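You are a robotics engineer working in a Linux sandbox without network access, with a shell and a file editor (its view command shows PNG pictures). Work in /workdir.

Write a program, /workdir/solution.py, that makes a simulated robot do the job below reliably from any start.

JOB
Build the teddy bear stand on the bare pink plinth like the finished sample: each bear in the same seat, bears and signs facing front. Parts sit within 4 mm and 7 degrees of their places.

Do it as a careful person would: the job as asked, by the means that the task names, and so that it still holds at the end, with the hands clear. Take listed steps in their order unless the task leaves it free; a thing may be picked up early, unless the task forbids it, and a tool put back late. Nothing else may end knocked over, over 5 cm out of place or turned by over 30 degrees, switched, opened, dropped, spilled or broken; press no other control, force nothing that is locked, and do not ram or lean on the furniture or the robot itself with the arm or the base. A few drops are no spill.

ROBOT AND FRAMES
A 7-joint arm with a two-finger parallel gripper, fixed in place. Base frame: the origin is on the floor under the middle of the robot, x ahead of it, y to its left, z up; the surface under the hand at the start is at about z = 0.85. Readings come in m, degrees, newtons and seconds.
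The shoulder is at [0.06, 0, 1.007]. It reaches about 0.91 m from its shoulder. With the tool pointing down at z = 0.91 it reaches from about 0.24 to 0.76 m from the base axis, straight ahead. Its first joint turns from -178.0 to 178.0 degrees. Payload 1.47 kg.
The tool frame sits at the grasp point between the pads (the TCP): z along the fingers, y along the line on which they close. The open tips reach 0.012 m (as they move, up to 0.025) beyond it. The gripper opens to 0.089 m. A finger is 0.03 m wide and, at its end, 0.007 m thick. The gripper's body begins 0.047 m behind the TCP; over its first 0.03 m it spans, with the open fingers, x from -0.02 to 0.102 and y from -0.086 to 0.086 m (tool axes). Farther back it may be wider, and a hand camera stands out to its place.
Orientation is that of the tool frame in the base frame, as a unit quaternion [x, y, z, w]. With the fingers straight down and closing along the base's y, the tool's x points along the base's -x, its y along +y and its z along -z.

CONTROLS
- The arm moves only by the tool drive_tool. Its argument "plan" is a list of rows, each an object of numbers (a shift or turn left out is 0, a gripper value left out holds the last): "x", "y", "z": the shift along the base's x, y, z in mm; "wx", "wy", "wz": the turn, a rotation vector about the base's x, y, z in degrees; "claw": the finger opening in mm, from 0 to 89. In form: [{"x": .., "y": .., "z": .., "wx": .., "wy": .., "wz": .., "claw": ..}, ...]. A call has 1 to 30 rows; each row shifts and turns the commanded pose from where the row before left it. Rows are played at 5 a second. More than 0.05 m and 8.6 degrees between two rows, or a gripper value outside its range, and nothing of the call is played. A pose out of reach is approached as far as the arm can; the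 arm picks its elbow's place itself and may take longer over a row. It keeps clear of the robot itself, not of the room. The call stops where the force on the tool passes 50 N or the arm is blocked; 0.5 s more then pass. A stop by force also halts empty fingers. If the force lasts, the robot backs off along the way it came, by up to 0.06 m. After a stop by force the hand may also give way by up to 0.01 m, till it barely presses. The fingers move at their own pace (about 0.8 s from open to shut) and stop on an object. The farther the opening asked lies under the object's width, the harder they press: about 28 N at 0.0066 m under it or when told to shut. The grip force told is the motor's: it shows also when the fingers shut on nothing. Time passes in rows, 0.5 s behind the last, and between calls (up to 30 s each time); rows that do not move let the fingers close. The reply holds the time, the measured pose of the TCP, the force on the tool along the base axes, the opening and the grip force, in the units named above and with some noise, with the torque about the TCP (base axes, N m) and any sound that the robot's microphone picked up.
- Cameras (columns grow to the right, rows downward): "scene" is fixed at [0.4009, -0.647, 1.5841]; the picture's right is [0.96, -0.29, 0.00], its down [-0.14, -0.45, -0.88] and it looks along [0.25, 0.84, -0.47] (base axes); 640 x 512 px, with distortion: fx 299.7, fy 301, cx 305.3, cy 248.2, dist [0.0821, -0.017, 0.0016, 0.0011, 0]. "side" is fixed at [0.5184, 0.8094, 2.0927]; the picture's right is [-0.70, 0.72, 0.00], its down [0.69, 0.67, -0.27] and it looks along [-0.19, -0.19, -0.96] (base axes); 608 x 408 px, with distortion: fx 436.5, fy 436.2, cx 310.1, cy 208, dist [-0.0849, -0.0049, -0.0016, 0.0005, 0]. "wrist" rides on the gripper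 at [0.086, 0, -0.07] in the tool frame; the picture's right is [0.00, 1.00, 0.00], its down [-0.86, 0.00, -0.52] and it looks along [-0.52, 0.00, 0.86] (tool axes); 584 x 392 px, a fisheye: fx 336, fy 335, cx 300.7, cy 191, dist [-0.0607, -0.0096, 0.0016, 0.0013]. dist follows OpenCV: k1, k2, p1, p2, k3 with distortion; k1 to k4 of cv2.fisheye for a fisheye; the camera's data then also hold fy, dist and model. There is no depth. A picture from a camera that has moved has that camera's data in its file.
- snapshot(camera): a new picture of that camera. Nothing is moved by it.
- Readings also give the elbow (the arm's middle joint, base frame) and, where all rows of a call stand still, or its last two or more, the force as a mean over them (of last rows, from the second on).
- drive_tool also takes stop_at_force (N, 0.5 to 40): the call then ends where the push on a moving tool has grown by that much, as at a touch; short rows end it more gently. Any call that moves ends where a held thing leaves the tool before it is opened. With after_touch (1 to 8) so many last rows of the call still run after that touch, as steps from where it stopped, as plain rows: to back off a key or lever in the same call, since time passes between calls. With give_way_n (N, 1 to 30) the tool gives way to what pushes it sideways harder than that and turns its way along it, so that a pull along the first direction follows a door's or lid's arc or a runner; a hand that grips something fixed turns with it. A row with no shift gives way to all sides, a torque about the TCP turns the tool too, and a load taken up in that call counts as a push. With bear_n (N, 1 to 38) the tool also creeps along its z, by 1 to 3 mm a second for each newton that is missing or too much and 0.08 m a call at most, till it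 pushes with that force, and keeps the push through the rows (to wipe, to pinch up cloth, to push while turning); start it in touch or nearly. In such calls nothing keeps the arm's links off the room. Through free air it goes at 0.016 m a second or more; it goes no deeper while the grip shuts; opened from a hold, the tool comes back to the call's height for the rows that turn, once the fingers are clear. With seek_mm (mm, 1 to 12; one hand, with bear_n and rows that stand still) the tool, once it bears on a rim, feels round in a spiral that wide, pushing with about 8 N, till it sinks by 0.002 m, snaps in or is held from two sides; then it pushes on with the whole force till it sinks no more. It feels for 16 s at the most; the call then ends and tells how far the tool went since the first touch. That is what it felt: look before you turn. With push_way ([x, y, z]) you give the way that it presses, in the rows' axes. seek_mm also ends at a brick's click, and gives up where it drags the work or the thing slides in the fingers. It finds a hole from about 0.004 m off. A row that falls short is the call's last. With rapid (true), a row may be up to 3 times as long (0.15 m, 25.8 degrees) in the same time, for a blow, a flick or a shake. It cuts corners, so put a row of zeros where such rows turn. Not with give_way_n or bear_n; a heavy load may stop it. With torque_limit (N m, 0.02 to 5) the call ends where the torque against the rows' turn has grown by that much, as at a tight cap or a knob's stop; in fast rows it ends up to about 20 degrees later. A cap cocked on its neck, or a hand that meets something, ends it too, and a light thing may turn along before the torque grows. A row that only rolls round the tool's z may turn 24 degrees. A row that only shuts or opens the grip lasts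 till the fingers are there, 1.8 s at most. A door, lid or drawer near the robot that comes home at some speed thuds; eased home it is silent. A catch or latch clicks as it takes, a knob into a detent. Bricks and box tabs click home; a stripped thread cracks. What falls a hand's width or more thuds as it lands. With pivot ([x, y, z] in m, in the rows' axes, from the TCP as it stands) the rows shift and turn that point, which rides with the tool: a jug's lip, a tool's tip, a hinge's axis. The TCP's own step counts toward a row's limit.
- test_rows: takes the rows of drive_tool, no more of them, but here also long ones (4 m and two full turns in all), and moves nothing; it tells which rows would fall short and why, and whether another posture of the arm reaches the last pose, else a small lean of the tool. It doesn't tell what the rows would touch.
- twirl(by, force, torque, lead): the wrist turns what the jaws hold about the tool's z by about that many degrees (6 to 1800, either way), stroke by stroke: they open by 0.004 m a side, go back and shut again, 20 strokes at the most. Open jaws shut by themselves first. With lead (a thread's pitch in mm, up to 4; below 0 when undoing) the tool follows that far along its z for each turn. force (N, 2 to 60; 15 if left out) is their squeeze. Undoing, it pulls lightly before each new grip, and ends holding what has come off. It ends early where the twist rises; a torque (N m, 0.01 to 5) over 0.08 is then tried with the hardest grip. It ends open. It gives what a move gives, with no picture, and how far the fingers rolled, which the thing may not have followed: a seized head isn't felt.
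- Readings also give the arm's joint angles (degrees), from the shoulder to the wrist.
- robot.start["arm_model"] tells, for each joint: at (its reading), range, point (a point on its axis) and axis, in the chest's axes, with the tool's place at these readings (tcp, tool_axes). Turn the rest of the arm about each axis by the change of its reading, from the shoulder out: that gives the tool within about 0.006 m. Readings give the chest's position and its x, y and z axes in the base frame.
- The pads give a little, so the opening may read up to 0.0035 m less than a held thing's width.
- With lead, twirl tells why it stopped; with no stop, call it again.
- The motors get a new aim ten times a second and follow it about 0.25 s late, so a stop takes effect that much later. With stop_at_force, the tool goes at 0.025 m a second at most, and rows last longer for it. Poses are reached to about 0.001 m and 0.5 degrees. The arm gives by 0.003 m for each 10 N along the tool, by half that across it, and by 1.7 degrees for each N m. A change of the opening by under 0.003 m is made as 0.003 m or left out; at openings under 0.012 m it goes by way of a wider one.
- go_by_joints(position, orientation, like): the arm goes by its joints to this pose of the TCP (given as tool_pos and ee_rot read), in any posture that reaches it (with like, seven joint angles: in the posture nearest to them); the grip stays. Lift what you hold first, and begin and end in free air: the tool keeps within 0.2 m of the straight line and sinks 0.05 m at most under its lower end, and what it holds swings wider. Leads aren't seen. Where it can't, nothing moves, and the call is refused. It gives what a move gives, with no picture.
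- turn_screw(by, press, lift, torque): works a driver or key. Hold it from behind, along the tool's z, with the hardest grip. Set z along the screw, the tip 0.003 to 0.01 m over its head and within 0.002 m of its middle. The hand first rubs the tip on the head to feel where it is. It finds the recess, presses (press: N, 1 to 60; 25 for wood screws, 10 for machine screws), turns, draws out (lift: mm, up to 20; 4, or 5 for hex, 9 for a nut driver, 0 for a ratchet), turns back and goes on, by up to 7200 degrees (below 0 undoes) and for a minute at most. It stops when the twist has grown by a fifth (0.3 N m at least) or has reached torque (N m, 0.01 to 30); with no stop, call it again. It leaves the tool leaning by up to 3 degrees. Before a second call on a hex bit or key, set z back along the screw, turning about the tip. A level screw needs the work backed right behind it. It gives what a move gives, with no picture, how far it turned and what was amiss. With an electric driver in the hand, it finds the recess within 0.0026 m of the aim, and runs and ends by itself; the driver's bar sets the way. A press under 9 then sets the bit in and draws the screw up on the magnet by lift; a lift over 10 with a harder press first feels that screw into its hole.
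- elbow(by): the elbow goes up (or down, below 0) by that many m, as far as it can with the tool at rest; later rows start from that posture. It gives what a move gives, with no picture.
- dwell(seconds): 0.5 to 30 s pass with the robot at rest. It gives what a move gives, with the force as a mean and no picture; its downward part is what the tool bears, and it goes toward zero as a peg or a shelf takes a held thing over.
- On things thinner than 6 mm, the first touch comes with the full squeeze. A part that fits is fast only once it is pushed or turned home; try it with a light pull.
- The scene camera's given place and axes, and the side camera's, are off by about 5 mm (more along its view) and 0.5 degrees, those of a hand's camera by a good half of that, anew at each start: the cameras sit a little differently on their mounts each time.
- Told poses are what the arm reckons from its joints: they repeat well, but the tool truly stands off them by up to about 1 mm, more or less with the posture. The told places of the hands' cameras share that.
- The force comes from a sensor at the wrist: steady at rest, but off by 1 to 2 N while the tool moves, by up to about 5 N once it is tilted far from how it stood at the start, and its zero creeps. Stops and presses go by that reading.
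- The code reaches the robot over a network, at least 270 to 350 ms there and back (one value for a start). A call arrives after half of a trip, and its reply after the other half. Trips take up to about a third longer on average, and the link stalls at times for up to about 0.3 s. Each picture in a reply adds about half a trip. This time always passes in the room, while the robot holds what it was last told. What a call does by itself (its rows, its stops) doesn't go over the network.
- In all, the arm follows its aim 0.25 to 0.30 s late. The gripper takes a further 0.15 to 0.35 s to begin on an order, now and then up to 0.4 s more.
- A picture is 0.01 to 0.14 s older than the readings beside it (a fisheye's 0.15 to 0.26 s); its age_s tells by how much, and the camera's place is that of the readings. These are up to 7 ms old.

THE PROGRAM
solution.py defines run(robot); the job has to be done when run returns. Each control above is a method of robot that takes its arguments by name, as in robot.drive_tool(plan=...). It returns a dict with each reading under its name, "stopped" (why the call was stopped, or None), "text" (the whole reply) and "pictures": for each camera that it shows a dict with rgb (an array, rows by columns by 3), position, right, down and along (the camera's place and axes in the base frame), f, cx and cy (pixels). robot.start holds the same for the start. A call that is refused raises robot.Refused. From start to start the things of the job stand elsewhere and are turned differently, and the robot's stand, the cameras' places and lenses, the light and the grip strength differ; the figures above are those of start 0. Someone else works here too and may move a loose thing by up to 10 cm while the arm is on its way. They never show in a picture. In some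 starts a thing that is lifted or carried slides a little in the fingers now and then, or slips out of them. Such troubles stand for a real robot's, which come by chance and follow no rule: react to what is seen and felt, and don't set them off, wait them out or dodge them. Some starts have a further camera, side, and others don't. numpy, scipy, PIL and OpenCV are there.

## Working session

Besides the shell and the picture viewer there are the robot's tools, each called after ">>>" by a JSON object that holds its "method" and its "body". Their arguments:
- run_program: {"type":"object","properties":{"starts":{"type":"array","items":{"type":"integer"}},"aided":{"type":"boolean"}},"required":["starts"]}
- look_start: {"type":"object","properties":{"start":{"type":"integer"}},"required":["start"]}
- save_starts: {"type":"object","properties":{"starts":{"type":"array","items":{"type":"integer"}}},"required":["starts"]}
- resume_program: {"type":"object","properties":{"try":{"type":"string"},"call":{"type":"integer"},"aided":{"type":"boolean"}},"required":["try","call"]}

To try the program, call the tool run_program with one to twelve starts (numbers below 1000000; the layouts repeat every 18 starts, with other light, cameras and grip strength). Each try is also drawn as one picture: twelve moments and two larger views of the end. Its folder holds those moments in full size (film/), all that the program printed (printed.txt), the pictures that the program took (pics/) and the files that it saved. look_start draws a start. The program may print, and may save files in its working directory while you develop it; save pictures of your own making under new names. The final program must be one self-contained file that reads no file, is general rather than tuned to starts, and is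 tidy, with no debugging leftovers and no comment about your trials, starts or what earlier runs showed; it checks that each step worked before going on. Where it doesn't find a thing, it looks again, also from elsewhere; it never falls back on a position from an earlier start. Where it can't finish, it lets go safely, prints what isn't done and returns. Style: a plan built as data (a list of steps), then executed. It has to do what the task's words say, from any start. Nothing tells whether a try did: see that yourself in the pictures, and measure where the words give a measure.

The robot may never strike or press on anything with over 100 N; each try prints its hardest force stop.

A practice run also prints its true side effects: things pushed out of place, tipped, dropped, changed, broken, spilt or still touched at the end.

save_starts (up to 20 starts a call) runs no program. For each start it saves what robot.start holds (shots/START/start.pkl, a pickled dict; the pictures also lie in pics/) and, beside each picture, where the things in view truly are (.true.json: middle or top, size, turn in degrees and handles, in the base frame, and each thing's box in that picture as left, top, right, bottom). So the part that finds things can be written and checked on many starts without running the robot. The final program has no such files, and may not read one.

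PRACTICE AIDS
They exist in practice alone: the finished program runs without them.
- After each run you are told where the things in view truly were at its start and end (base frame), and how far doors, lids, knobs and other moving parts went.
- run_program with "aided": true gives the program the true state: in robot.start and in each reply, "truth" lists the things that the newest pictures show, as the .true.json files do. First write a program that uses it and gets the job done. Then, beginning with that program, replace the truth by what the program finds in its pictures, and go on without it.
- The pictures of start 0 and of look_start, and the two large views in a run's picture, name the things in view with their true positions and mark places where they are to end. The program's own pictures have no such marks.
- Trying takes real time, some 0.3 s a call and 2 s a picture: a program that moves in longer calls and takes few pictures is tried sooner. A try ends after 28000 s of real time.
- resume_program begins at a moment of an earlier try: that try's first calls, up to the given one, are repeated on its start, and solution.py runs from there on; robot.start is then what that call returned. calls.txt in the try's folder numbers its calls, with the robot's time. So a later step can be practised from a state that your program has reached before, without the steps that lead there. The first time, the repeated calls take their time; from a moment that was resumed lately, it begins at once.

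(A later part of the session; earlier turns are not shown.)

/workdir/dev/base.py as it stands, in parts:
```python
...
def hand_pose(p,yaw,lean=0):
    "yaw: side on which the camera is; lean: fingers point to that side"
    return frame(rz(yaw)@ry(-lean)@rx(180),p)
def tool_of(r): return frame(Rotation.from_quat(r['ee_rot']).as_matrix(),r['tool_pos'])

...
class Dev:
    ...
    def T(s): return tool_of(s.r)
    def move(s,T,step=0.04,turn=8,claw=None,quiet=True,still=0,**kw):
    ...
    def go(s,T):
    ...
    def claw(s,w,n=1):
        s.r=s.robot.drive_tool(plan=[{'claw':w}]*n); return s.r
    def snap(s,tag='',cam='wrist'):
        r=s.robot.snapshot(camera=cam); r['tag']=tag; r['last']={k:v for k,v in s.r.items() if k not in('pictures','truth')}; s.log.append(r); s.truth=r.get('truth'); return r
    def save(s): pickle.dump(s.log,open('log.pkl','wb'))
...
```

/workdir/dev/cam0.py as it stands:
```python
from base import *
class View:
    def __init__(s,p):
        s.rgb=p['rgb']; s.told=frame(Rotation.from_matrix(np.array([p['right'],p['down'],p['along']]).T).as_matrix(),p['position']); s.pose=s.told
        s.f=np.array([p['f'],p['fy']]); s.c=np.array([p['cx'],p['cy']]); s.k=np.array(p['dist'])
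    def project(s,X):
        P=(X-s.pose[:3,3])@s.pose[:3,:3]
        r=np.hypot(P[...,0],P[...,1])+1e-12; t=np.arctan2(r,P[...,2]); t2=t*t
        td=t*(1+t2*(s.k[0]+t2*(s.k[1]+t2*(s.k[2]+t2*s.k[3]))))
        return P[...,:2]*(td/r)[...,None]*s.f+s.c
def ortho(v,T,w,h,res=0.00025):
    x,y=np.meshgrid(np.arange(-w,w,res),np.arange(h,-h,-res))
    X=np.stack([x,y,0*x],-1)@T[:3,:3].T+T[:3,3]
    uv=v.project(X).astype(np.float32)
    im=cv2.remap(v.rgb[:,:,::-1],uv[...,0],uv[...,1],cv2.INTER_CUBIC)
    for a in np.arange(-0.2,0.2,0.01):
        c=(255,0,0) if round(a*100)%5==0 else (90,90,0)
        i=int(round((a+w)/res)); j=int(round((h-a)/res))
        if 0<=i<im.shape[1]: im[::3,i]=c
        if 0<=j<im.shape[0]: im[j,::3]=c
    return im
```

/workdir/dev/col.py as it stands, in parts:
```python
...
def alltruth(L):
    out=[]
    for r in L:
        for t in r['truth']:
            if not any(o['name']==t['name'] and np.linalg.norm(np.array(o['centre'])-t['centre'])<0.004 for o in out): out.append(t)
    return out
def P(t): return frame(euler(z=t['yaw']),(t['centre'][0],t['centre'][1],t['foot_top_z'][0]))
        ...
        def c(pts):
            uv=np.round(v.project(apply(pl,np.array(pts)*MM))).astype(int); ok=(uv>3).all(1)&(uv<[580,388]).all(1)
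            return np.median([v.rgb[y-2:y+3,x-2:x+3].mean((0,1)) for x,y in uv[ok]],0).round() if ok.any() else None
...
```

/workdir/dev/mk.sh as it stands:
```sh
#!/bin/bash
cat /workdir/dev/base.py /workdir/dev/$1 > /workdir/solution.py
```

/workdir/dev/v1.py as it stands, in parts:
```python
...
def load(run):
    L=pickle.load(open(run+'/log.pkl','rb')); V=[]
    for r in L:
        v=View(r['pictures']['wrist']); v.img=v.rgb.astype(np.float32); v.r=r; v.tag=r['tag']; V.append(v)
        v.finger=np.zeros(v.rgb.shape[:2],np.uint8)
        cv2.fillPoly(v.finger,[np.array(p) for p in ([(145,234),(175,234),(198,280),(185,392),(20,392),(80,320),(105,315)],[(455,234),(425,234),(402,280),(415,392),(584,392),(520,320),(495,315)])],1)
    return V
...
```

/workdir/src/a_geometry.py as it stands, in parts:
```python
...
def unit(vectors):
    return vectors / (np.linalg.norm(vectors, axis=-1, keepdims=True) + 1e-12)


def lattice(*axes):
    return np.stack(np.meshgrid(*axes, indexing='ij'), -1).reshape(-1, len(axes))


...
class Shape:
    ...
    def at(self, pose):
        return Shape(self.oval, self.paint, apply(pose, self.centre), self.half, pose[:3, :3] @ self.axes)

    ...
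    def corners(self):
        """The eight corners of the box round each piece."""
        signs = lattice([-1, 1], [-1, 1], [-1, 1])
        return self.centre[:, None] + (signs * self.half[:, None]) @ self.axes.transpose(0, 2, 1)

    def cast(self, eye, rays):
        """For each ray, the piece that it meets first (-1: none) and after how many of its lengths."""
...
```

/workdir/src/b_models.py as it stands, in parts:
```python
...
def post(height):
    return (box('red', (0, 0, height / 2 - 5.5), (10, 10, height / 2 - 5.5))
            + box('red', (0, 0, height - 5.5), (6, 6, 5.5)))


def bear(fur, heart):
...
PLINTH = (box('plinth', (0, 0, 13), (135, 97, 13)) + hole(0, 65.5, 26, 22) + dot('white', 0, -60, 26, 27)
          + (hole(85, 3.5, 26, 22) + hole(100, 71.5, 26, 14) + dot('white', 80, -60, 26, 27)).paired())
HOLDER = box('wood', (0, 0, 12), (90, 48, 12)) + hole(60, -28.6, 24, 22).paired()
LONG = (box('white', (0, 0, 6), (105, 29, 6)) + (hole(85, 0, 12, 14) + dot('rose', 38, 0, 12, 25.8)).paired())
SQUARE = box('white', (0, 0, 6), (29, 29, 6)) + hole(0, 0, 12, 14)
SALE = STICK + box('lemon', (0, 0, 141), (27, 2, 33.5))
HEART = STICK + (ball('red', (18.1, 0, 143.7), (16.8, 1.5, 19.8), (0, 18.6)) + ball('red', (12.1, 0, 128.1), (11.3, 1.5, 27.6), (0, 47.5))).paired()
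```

View /tmp/m.png

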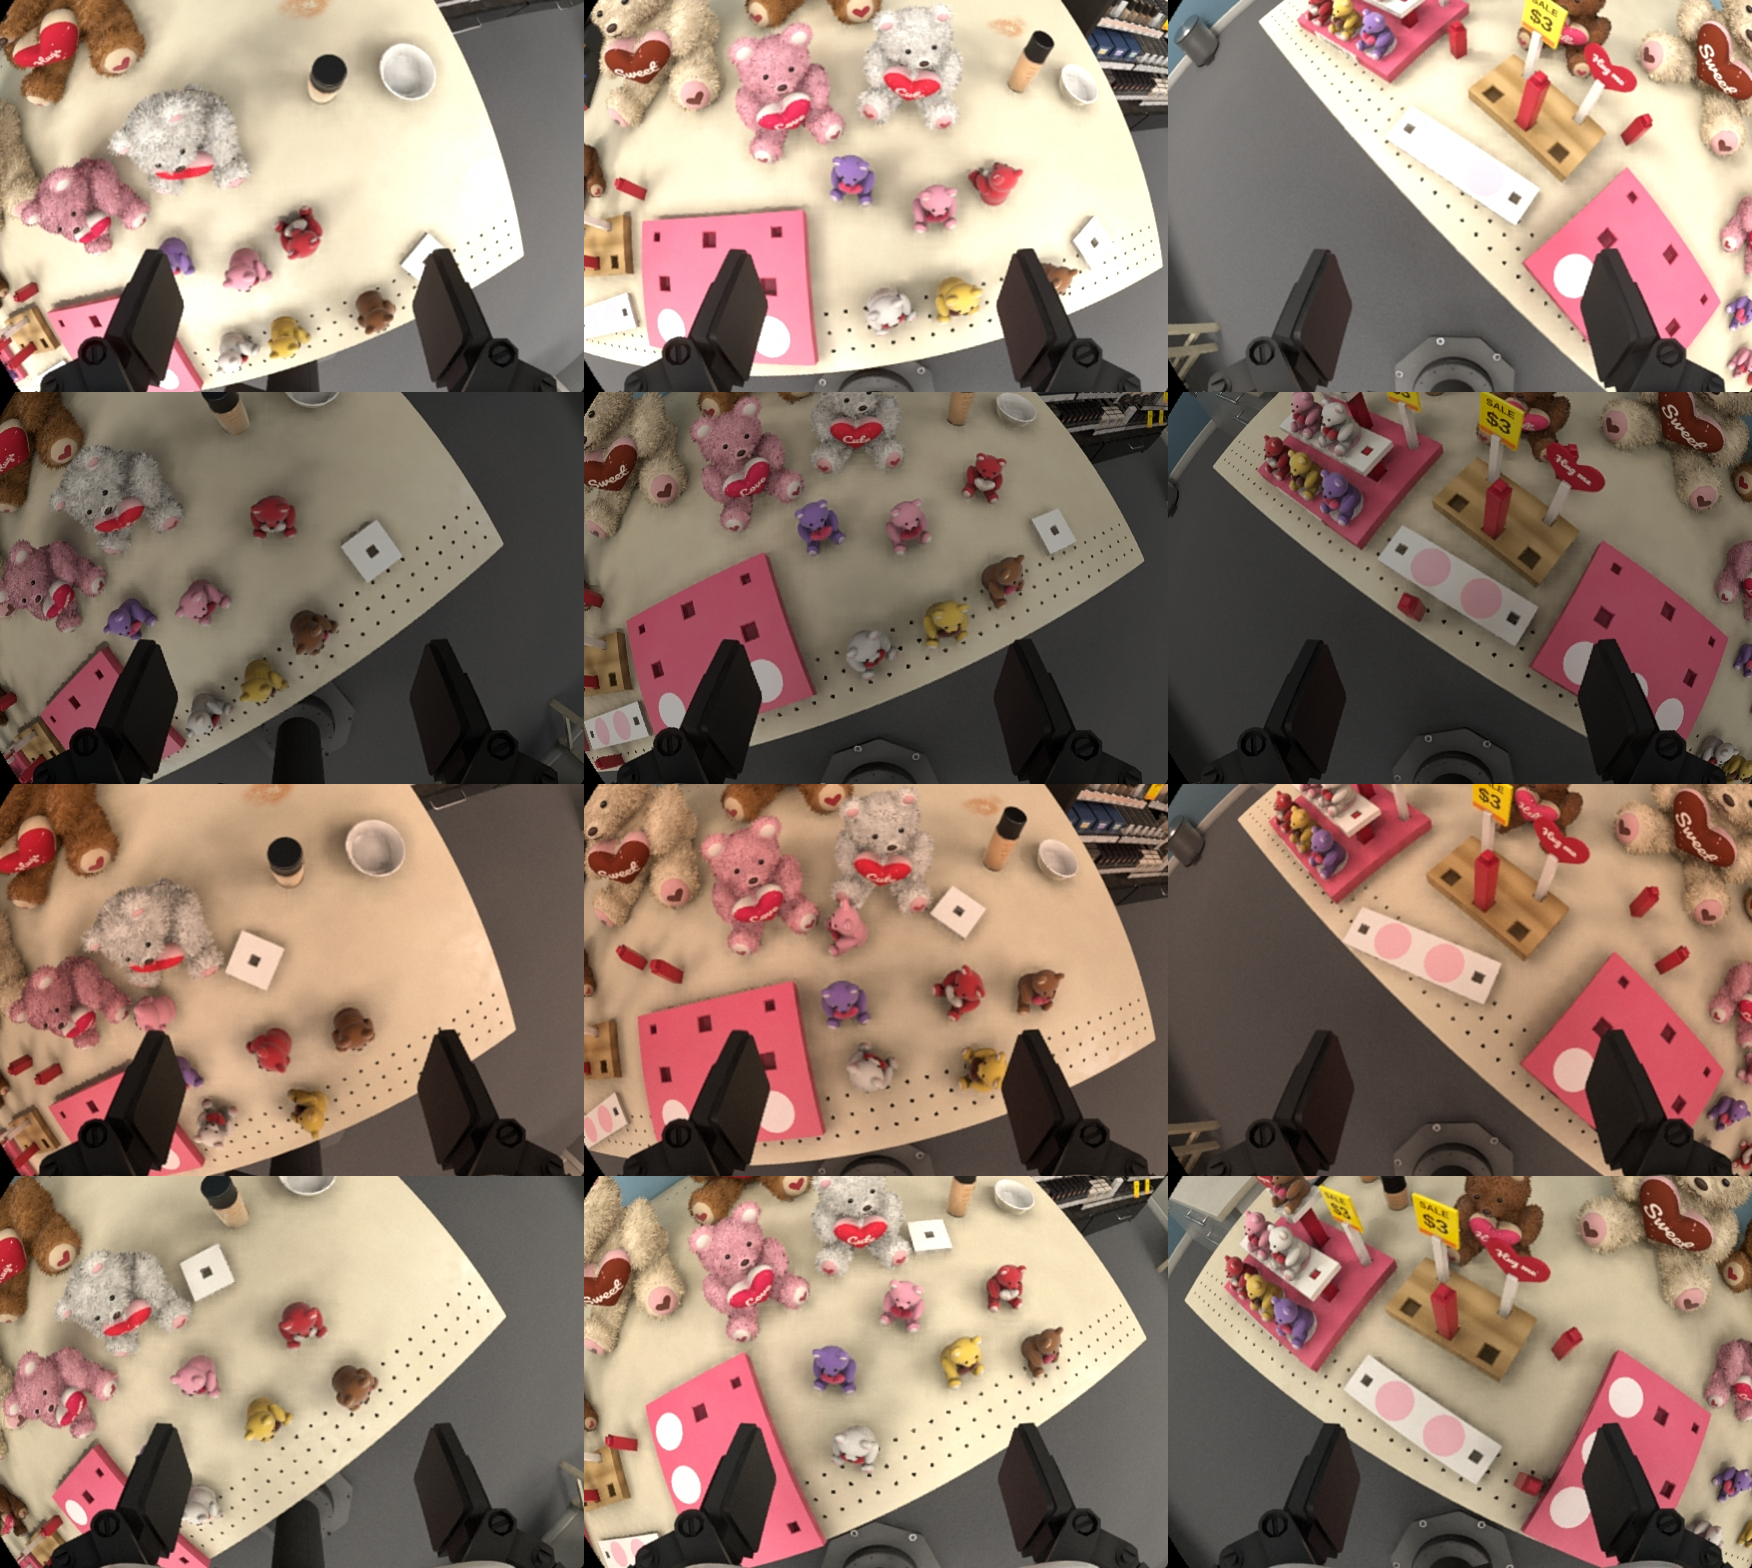

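```bash
cd /workdir; cat > dev/col2.py <<'E'
exec(open('/workdir/dev/col.py').read().split("if __name__")[0])
def rays(v,uv):
    m=(uv-v.c)/v.f; td=np.linalg.norm(m,axis=1)+1e-9; t=td.copy()
    for _ in range(6): t=td/np.polyval(np.r_[v.k[::-1],1],t*t)
    return np.c_[m*(np.sin(t)/td)[:,None],np.cos(t)]@v.pose[:3,:3].T
guess=dict(red=(.8,.25,.3),yellow=(.95,.8,.35),purple=(.6,.5,1),pink=(1,.72,.9),white=(.95,.97,1.1),brown=(.6,.4,.3))
res={}
for s in range(12):
    L=pickle.load(open(f'runs/007_start{s}/log.pkl','rb')); T=alltruth(L); S={}
    px=L[12]['pictures']['wrist']['rgb'].reshape(-1,3).astype(float)
    ok=(px.max(1)<250)&(px.min(1)>0.55*px.max(1))&(px.sum(1)>np.percentile(px.sum(1),50))
    tint=np.median(px[ok]/px[ok].mean(1,keepdims=True),0)
    for r in L[2:10]+L[12:]:
        v=View(r['pictures']['wrist']); im=v.rgb/tint
        px=im.reshape(-1,3); ch=px/(px.mean(1,keepdims=True)+1); t=(np.abs(ch-1).max(1)<0.03)&(px.mean(1)>60)
        level=np.percentile(px[t].mean(1),60); im=im/level
        S.setdefault('table',[]).append(px[t][::20]/level)
        for k,t in enumerate(T):
            sh={'bear stand plinth':PLINTH,'post holder':HOLDER,'long step':LONG,'square step':SQUARE,'sale sign':SALE,'heart sign':HEART,'short post':post(74),'tall post':post(129),'pocket bear':bear('fur','heart')}.get(t['name'])
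            if sh is None: continue
            sh=sh.at(P(t)); c=v.project(sh.corners().reshape(-1,3)); lo=np.floor(c.min(0)).astype(int); hi=np.ceil(c.max(0)).astype(int)
            if lo.min()<0 or hi[0]>583 or hi[1]>391 or (hi[1]>235 and not(lo[0]>200 and hi[0]<400)): continue
            uv=lattice(np.arange(lo[0],hi[0]),np.arange(lo[1],hi[1])); i,_=sh.cast(v.pose[:3,3],rays(v,uv))
            for p in set(sh.paint):
                m=np.zeros((392,584),np.uint8); q=uv[(i>=0)&(sh.paint[i]==p)]; m[q[:,1],q[:,0]]=1
                m=(cv2.erode(m,np.ones((5,5),np.uint8))>0)&(v.rgb.max(2)<252)
                if m.sum(): S.setdefault((t['name'],p,k) if p=='fur' else (t['name'],p),[]).append(im[m])
    for k,a in S.items():
        a=np.vstack(a); 
        if len(a)<20: continue
        m=np.median(a,0)
        if len(k)==3: k=('bear',min(guess,key=lambda g:np.linalg.norm(unit(m)-unit(np.array(guess[g])))))
        sc=a@m/(m@m); res.setdefault(k,[]).append(np.r_[m,np.percentile(sc,[5,95]),np.median(np.linalg.norm(a-sc[:,None]*m,axis=1))])
    print(s,tint.round(3))
np.set_printoptions(precision=3,suppress=True,linewidth=160)
for k,a in res.items():
    a=np.array(a); m=a[:,:3].mean(0); dev=np.linalg.norm(unit(a[:,:3])-unit(m),axis=1)*np.linalg.norm(m)
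    print(k,len(a),m,'range',a[:,3:5].mean(0),'in',a[:,5].mean().round(3),'between',dev.mean().round(3),dev.max().round(3),'lev',np.linalg.norm(a[:,:3],axis=1).std().round(2))
E
python dev/col2.py
```

```text
0 [1.08  1.027 0.893]
1 [1.217 0.989 0.795]
2 [1.074 1.026 0.906]
3 [1.11  1.021 0.87 ]
4 [1.102 1.027 0.873]
5 [1.109 1.015 0.877]
6 [1.067 1.017 0.915]
7 [1.124 1.021 0.855]
8 [1.053 1.023 0.925]
9 [1.127 1.024 0.85 ]
10 [1.117 1.014 0.87 ]
11 [1.124 1.01  0.867]
table 12 [0.973 0.976 0.967] range [0.74 1.17] in 0.011 between 0.003 0.007 lev 0.0
('square step', np.str_('white')) 10 [1.148 1.212 1.348] range [0.748 1.051] in 0.008 between 0.02 0.075 lev 0.07
('square step', np.str_('hole')) 11 [0.413 0.407 0.402] range [0.796 1.648] in 0.013 between 0.011 0.033 lev 0.08
('bear', 'brown') 12 [0.548 0.409 0.33 ] range [0.627 1.527] in 0.027 between 0.01 0.016 lev 0.05
('pocket bear', np.str_('heart')) 12 [0.812 0.43  0.575] range [0.531 1.57 ] in 0.074 between 0.071 0.281 lev 0.21
('bear', 'pink') 12 [0.897 0.659 0.816] range [0.584 1.275] in 0.024 between 0.011 0.027 lev 0.11
('bear', 'red') 12 [0.761 0.299 0.367] range [0.601 1.433] in 0.046 between 0.011 0.03 lev 0.06
('bear', 'yellow') 12 [0.813 0.723 0.402] range [0.627 1.334] in 0.032 between 0.017 0.036 lev 0.11
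('short post', np.str_('red')) 12 [0.722 0.247 0.307] range [0.731 1.352] in 0.05 between 0.014 0.045 lev 0.04
('bear', 'white') 12 [0.788 0.791 0.864] range [0.662 1.385] in 0.021 between 0.009 0.027 lev 0.12
('bear', 'purple') 12 [0.547 0.452 0.784] range [0.538 1.412] in 0.023 between 0.006 0.014 lev 0.1
('tall post', np.str_('red')) 12 [0.688 0.209 0.257] range [0.756 1.351] in 0.044 between 0.022 0.05 lev 0.05
('heart sign', np.str_('red')) 12 [0.82  0.27  0.341] range [0.872 1.674] in 0.07 between 0.031 0.066 lev 0.04
('heart sign', np.str_('white')) 12 [0.958 0.922 0.98 ] range [0.642 1.146] in 0.019 between 0.014 0.027 lev 0.09
('sale sign', np.str_('lemon')) 12 [0.99  0.885 0.185] range [0.621 1.244] in 0.083 between 0.033 0.086 lev 0.13
('sale sign', np.str_('white')) 12 [0.894 0.87  0.908] range [0.669 1.199] in 0.022 between 0.009 0.038 lev 0.07
('post holder', np.str_('hole')) 12 [0.346 0.261 0.194] range [0.671 1.583] in 0.029 between 0.013 0.024 lev 0.05
('post holder', np.str_('wood')) 12 [0.809 0.689 0.529] range [0.563 1.247] in 0.027 between 0.01 0.021 lev 0.05
('long step', np.str_('rose')) 11 [1.21  1.025 1.222] range [0.946 1.03 ] in 0.01 between 0.028 0.048 lev 0.08
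('long step', np.str_('white')) 12 [1.161 1.215 1.348] range [0.656 1.083] in 0.011 between 0.024 0.131 lev 0.29
('long step', np.str_('hole')) 9 [0.437 0.429 0.425] range [0.764 1.478] in 0.014 between 0.01 0.018 lev 0.08
('bear stand plinth', np.str_('hole')) 1 [0.358 0.17  0.233] range [0.745 1.427] in 0.034 between 0.0 0.0 lev 0.0
('bear stand plinth', np.str_('white')) 1 [1.111 1.1   1.25 ] range [0.99  1.004] in 0.004 between 0.0 0.0 lev 0.0
('bear stand plinth', np.str_('plinth')) 1 [1.027 0.516 0.721] range [0.93  1.104] in 0.019 between 0.0 0.0 lev 0.0
```

```bash
cd /workdir; cat > dev/e5.py <<'E'
def run(robot):
    d=Dev(robot)
    sc=robot.start['pictures']['scene']; eye=np.array(sc['position'])
    c=eye+0.36*np.array(sc['along'])+[0,0,-0.1]
    print(c)
    for yaw,w in [(-17,89),(73,89),(-107,89),(-107,45),(-107,20)]:
        P=hand_pose(c,yaw,0); d.go(P); d.move(P,claw=w); d.claw(w); d.move(P,still=1); d.snap('hand','scene'); d.snap('hand')
    d.save()
E
sh dev/mk.sh e5.py; python - <<'E'
import pickle,numpy as np
for s in (0,2,6,7):
    st=pickle.load(open(f'/workdir/shots/{s}/start.pkl','rb')); p=st['pictures']['scene']; print(s,p['position'],p['along'],p['f'])
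E
```

```text
0 [ 0.4009 -0.647   1.5841] [ 0.2523  0.8443 -0.4728] 299.7
2 [ 0.3995 -0.6475  1.5833] [-0.1358  0.7086 -0.6925] 292.4
6 [ 0.8972 -0.4723  1.317 ] [-0.3471  0.8381 -0.4209] 540.3
7 [0.2214 0.6493 1.4231] [ 0.41   -0.1928 -0.8915] 208.5
```

>>> {"method": "run_program", "body": {"starts": [0], "aided": true}}

```text
start 0: the program ran to its end; ended at 26 s after 25 calls; force stops 0; side effects: none; picture: runs/008_start0/film.png
truly, at the start (base frame, m): bear stand plinth middle [0.286, 0.435, 0.863], turned -49.0 degrees; short post middle [0.338, 0.719, 0.887], turned 58.0 degrees; short post middle [0.355, 0.565, 0.887], turned 158.0 degrees; tall post middle [0.092, 0.643, 0.92], turned -45.0 degrees; long step middle [0.028, 0.578, 0.856], turned -49.0 degrees; square step middle [0.674, 0.068, 0.856], turned 59.0 degrees; heart sign middle [0.169, 0.651, 0.936], turned -45.0 degrees; sale sign middle [0.101, 0.719, 0.943], turned -45.0 degrees; pocket bear middle [0.538, 0.075, 0.887], turned -31.0 degrees; pocket bear middle [0.572, 0.277, 0.887], turned -25.0 degrees; pocket bear middle [0.367, 0.237, 0.887], turned -29.0 degrees; pocket bear middle [0.627, 0.182, 0.887], turned -53.0 degrees; pocket bear middle [0.454, 0.196, 0.887], turned -79.0 degrees; pocket bear middle [0.507, 0.349, 0.887], turned -26.0 degrees; little teddy bear middle [0.539, 0.495, 0.907]; little teddy bear middle [0.671, 0.378, 0.907]
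truly, at the end (base frame, m): bear stand plinth middle [0.286, 0.435, 0.863], turned -49.0 degrees; short post middle [0.338, 0.719, 0.887], turned 58.0 degrees; short post middle [0.355, 0.565, 0.887], turned 158.0 degrees; tall post middle [0.092, 0.643, 0.92], turned -45.0 degrees; long step middle [0.028, 0.578, 0.856], turned -49.0 degrees; square step middle [0.674, 0.068, 0.856], turned 59.0 degrees; heart sign middle [0.169, 0.651, 0.936], turned -45.0 degrees; sale sign middle [0.101, 0.719, 0.943], turned -45.0 degrees; pocket bear middle [0.538, 0.075, 0.887], turned -31.0 degrees; pocket bear middle [0.572, 0.277, 0.887], turned -25.0 degrees; pocket bear middle [0.367, 0.237, 0.887], turned -29.0 degrees; pocket bear middle [0.627, 0.182, 0.887], turned -53.0 degrees; pocket bear middle [0.454, 0.196, 0.887], turned -79.0 degrees; pocket bear middle [0.507, 0.349, 0.887], turned -26.0 degrees
[ 0.491728 -0.343052  1.313892]
no ik 0.07896303429454403 [ 0.491728 -0.343052  1.313892]
move err [ -83.8  405.  -103. ] [ -0.14  -0.11 -87.13] [152.1, -74.6, -22.4, 83.0, -67.0, 156.6, -175.2] None [-0.2, -0.2, 0.3] 0.0889
move err [ -82.6  405.6 -103.9] [ -0.14  -0.11 -87.13] [152.1, -74.7, -22.5, 83.1, -67.2, 156.5, -175.4] None [0.0, 0.1, 0.0] 0.0889
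no ik 0.07895922000891804 [ 0.491728 -0.343052  1.313892]
move err [ -82.6  405.6 -103.9] [-4.0000e-02 -2.5000e-01 -1.7713e+02] [152.1, -74.7, -22.5, 83.1, -67.2, 156.5, -175.4] None [-0.1, -0.3, -0.1] 0.0889
move err [ -82.6  405.6 -103.9] [-4.0000e-02 -2.5000e-01 -1.7713e+02] [152.1, -74.7, -22.5, 83.1, -67.2, 156.5, -175.4] None [0.0, 0.0, 0.1] 0.0889
no ik 0.07900561419485179 [ 0.491728 -0.343052  1.313892]
move err [ -82.6  405.6 -103.9] [-0.16  0.02  2.87] [152.1, -74.7, -22.5, 83.1, -67.2, 156.5, -175.4] None [0.0, -0.2, 0.0] 0.0889
move err [ -82.6  405.6 -103.9] [-0.16  0.02  2.87] [152.1, -74.7, -22.5, 83.1, -67.2, 156.5, -175.4] None [-0.1, -0.4, 0.2] 0.0889
no ik 0.07900561419485179 [ 0.491728 -0.343052  1.313892]
move err [ -82.6  405.6 -103.9] [-0.16  0.02  2.87] [152.1, -74.7, -22.5, 83.1, -67.2, 156.5, -175.4] None [-0.2, 0.1, 0.3] 0.0454
move err [ -82.6  405.6 -103.9] [-0.16  0.02  2.87] [152.1, -74.7, -22.5, 83.1, -67.2, 156.5, -175.4] None [0.0, -0.2, 0.0] 0.0454
no ik 0.07900561419485179 [ 0.491728 -0.343052  1.313892]
move err [ -82.6  405.6 -103.9] [-0.16  0.02  2.87] [152.1, -74.7, -22.5, 83.1, -67.2, 156.5, -175.4] None [-0.1, -0.3, 0.2] 0.0202
move err [ -82.6  405.6 -103.9] [-0.16  0.02  2.87] [152.1, -74.7, -22.5, 83.1, -67.2, 156.5, -175.4] None [-0.1, -0.3, 0.2] 0.0202
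```

```bash
cd /workdir; cat > dev/e5.py <<'E'
def run(robot):
    d=Dev(robot)
    c=(0.6,-0.03,1.02)
    for yaw,w in [(32,89),(-58,89),(122,89),(122,45),(122,20)]:
        P=hand_pose(c,yaw,0); d.go(P); d.move(P,claw=w); d.claw(w); d.move(P,still=1); d.snap('hand','scene'); d.snap('hand')
    d.save()
E
sh dev/mk.sh e5.py
```

```text
(no output)
```

>>> {"method": "run_program", "body": {"starts": [6], "aided": true}}

```text
start 6: the program ran to its end; ended at 37 s after 30 calls; force stops 0; side effects: none; picture: runs/009_start6/film.png
truly, at the start (base frame, m): bear stand plinth middle [0.426, 0.361, 0.863], turned -52.0 degrees; short post middle [0.147, 0.474, 0.887], turned 40.0 degrees; short post middle [0.434, 0.582, 0.887], turned -35.0 degrees; tall post middle [0.25, 0.557, 0.92], turned -42.0 degrees; long step middle [0.189, 0.515, 0.856], turned -44.0 degrees; square step middle [0.728, -0.034, 0.856], turned -154.0 degrees; heart sign middle [0.326, 0.57, 0.936], turned -42.0 degrees; sale sign middle [0.255, 0.634, 0.943], turned -42.0 degrees; pocket bear middle [0.697, 0.064, 0.887], turned 144.0 degrees; pocket bear middle [0.67, 0.172, 0.887], turned -13.0 degrees; pocket bear middle [0.534, 0.154, 0.887], turned -28.0 degrees; pocket bear middle [0.78, 0.135, 0.887], turned -81.0 degrees; pocket bear middle [0.608, 0.103, 0.887], turned -68.0 degrees; pocket bear middle [0.583, 0.234, 0.887], turned -48.0 degrees
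truly, at the end (base frame, m): bear stand plinth middle [0.426, 0.361, 0.863], turned -52.0 degrees; short post middle [0.147, 0.474, 0.887], turned 40.0 degrees; short post middle [0.434, 0.582, 0.887], turned -35.0 degrees; tall post middle [0.25, 0.557, 0.92], turned -42.0 degrees; long step middle [0.189, 0.515, 0.856], turned -44.0 degrees; square step middle [0.728, -0.034, 0.856], turned -154.0 degrees; heart sign middle [0.326, 0.57, 0.936], turned -42.0 degrees; sale sign middle [0.255, 0.634, 0.943], turned -42.0 degrees; pocket bear middle [0.697, 0.064, 0.887], turned 144.0 degrees; pocket bear middle [0.67, 0.172, 0.887], turned -13.0 degrees; pocket bear middle [0.534, 0.154, 0.887], turned -28.0 degrees; pocket bear middle [0.78, 0.135, 0.887], turned -81.0 degrees; pocket bear middle [0.608, 0.103, 0.887], turned -68.0 degrees; pocket bear middle [0.583, 0.234, 0.887], turned -48.0 degrees; tester cap middle [0.926, 0.177, 0.951], turned -45.0 degrees; foundation tester bottle middle [0.926, 0.177, 0.897], turned -45.0 degrees
go [ -3.  12.  -0.  93.   0.  75. -35.] [-0.3, 12.5, -3.3, 92.7, 0.8, 74.9, -35.5] [ 0.2  0.3 -0.5] None 2.9
go [-3. 12. -0. 93.  0. 75. 55.] [1.3, 12.2, -5.0, 93.1, 1.0, 74.6, 54.1] [-0.4  0.3  0. ] None 10.3
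go [  -3.   12.   -0.   93.    0.   75. -125.] [-3.4, 12.3, 0.2, 92.8, -0.1, 74.8, -125.0] [-0.2  0.   0.4] None 19.6
go [  -3.   12.   -0.   93.    0.   75. -125.] [-3.4, 12.4, 0.3, 92.8, -0.1, 74.8, -125.0] [0.1 0.  0.3] None 25.4
go [  -3.   12.   -0.   93.    0.   75. -125.] [-3.4, 12.4, 0.3, 92.9, -0.1, 74.8, -124.9] [ 0.2 -0.1  0. ] None 31.7
```

```bash
cd /workdir; cat > /tmp/h.py <<'E'
import sys; sys.path.insert(0,'/workdir/dev')
from base import *
L=pickle.load(open('runs/009_start6/log.pkl','rb')); ims=[]
for r in L[::2]:
    p=r['pictures']['scene']; T=tool_of(r['last']); R=np.array([p['right'],p['down'],p['along']]); K=np.array([[p['f'],0,p['cx']],[0,p['fy'],p['cy']],[0,0,1]])
    # plane through the tool axis facing the camera
    v=T[:3,:3].T@(p['position']-T[:3,3]); k=0 if abs(v[1])>abs(v[0]) else 1
    a,z=np.meshgrid(np.arange(-.13,.13,.0007),np.arange(-.36,.05,.0007)); X=np.zeros(a.shape+(3,)); X[...,k]=a; X[...,2]=z
    X=(X@T[:3,:3].T+T[:3,3]-p['position'])@R.T
    uv=cv2.projectPoints(X.reshape(-1,3),np.zeros(3),np.zeros(3),K,np.array(p['dist'],float))[0].reshape(a.shape+(2,)).astype(np.float32)
    im=cv2.remap(p['rgb'][:,:,::-1],uv[...,0],uv[...,1],cv2.INTER_CUBIC); im=(255*(im/255)**0.7).astype(np.uint8)
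    for g in np.arange(-.35,.1,.05):
        i=int(round((g+.13)/.0007)); j=int(round((g+.36)/.0007))
        if 0<=i<im.shape[1]: im[::3,i]=(0,255,0)
        if 0<=j<im.shape[0]: im[j,::3]=(0,255,0); cv2.putText(im,f'{g*1000:.0f}',(0,j),0,.4,(0,0,255))
    cv2.putText(im,'xy'[k]+str(v.round(2)),(40,20),0,.5,(255,0,0),2); ims.append(im)
cv2.imwrite('/tmp/m.png',np.hstack(ims))
E
python /tmp/h.py
```

```text
(no output)
```

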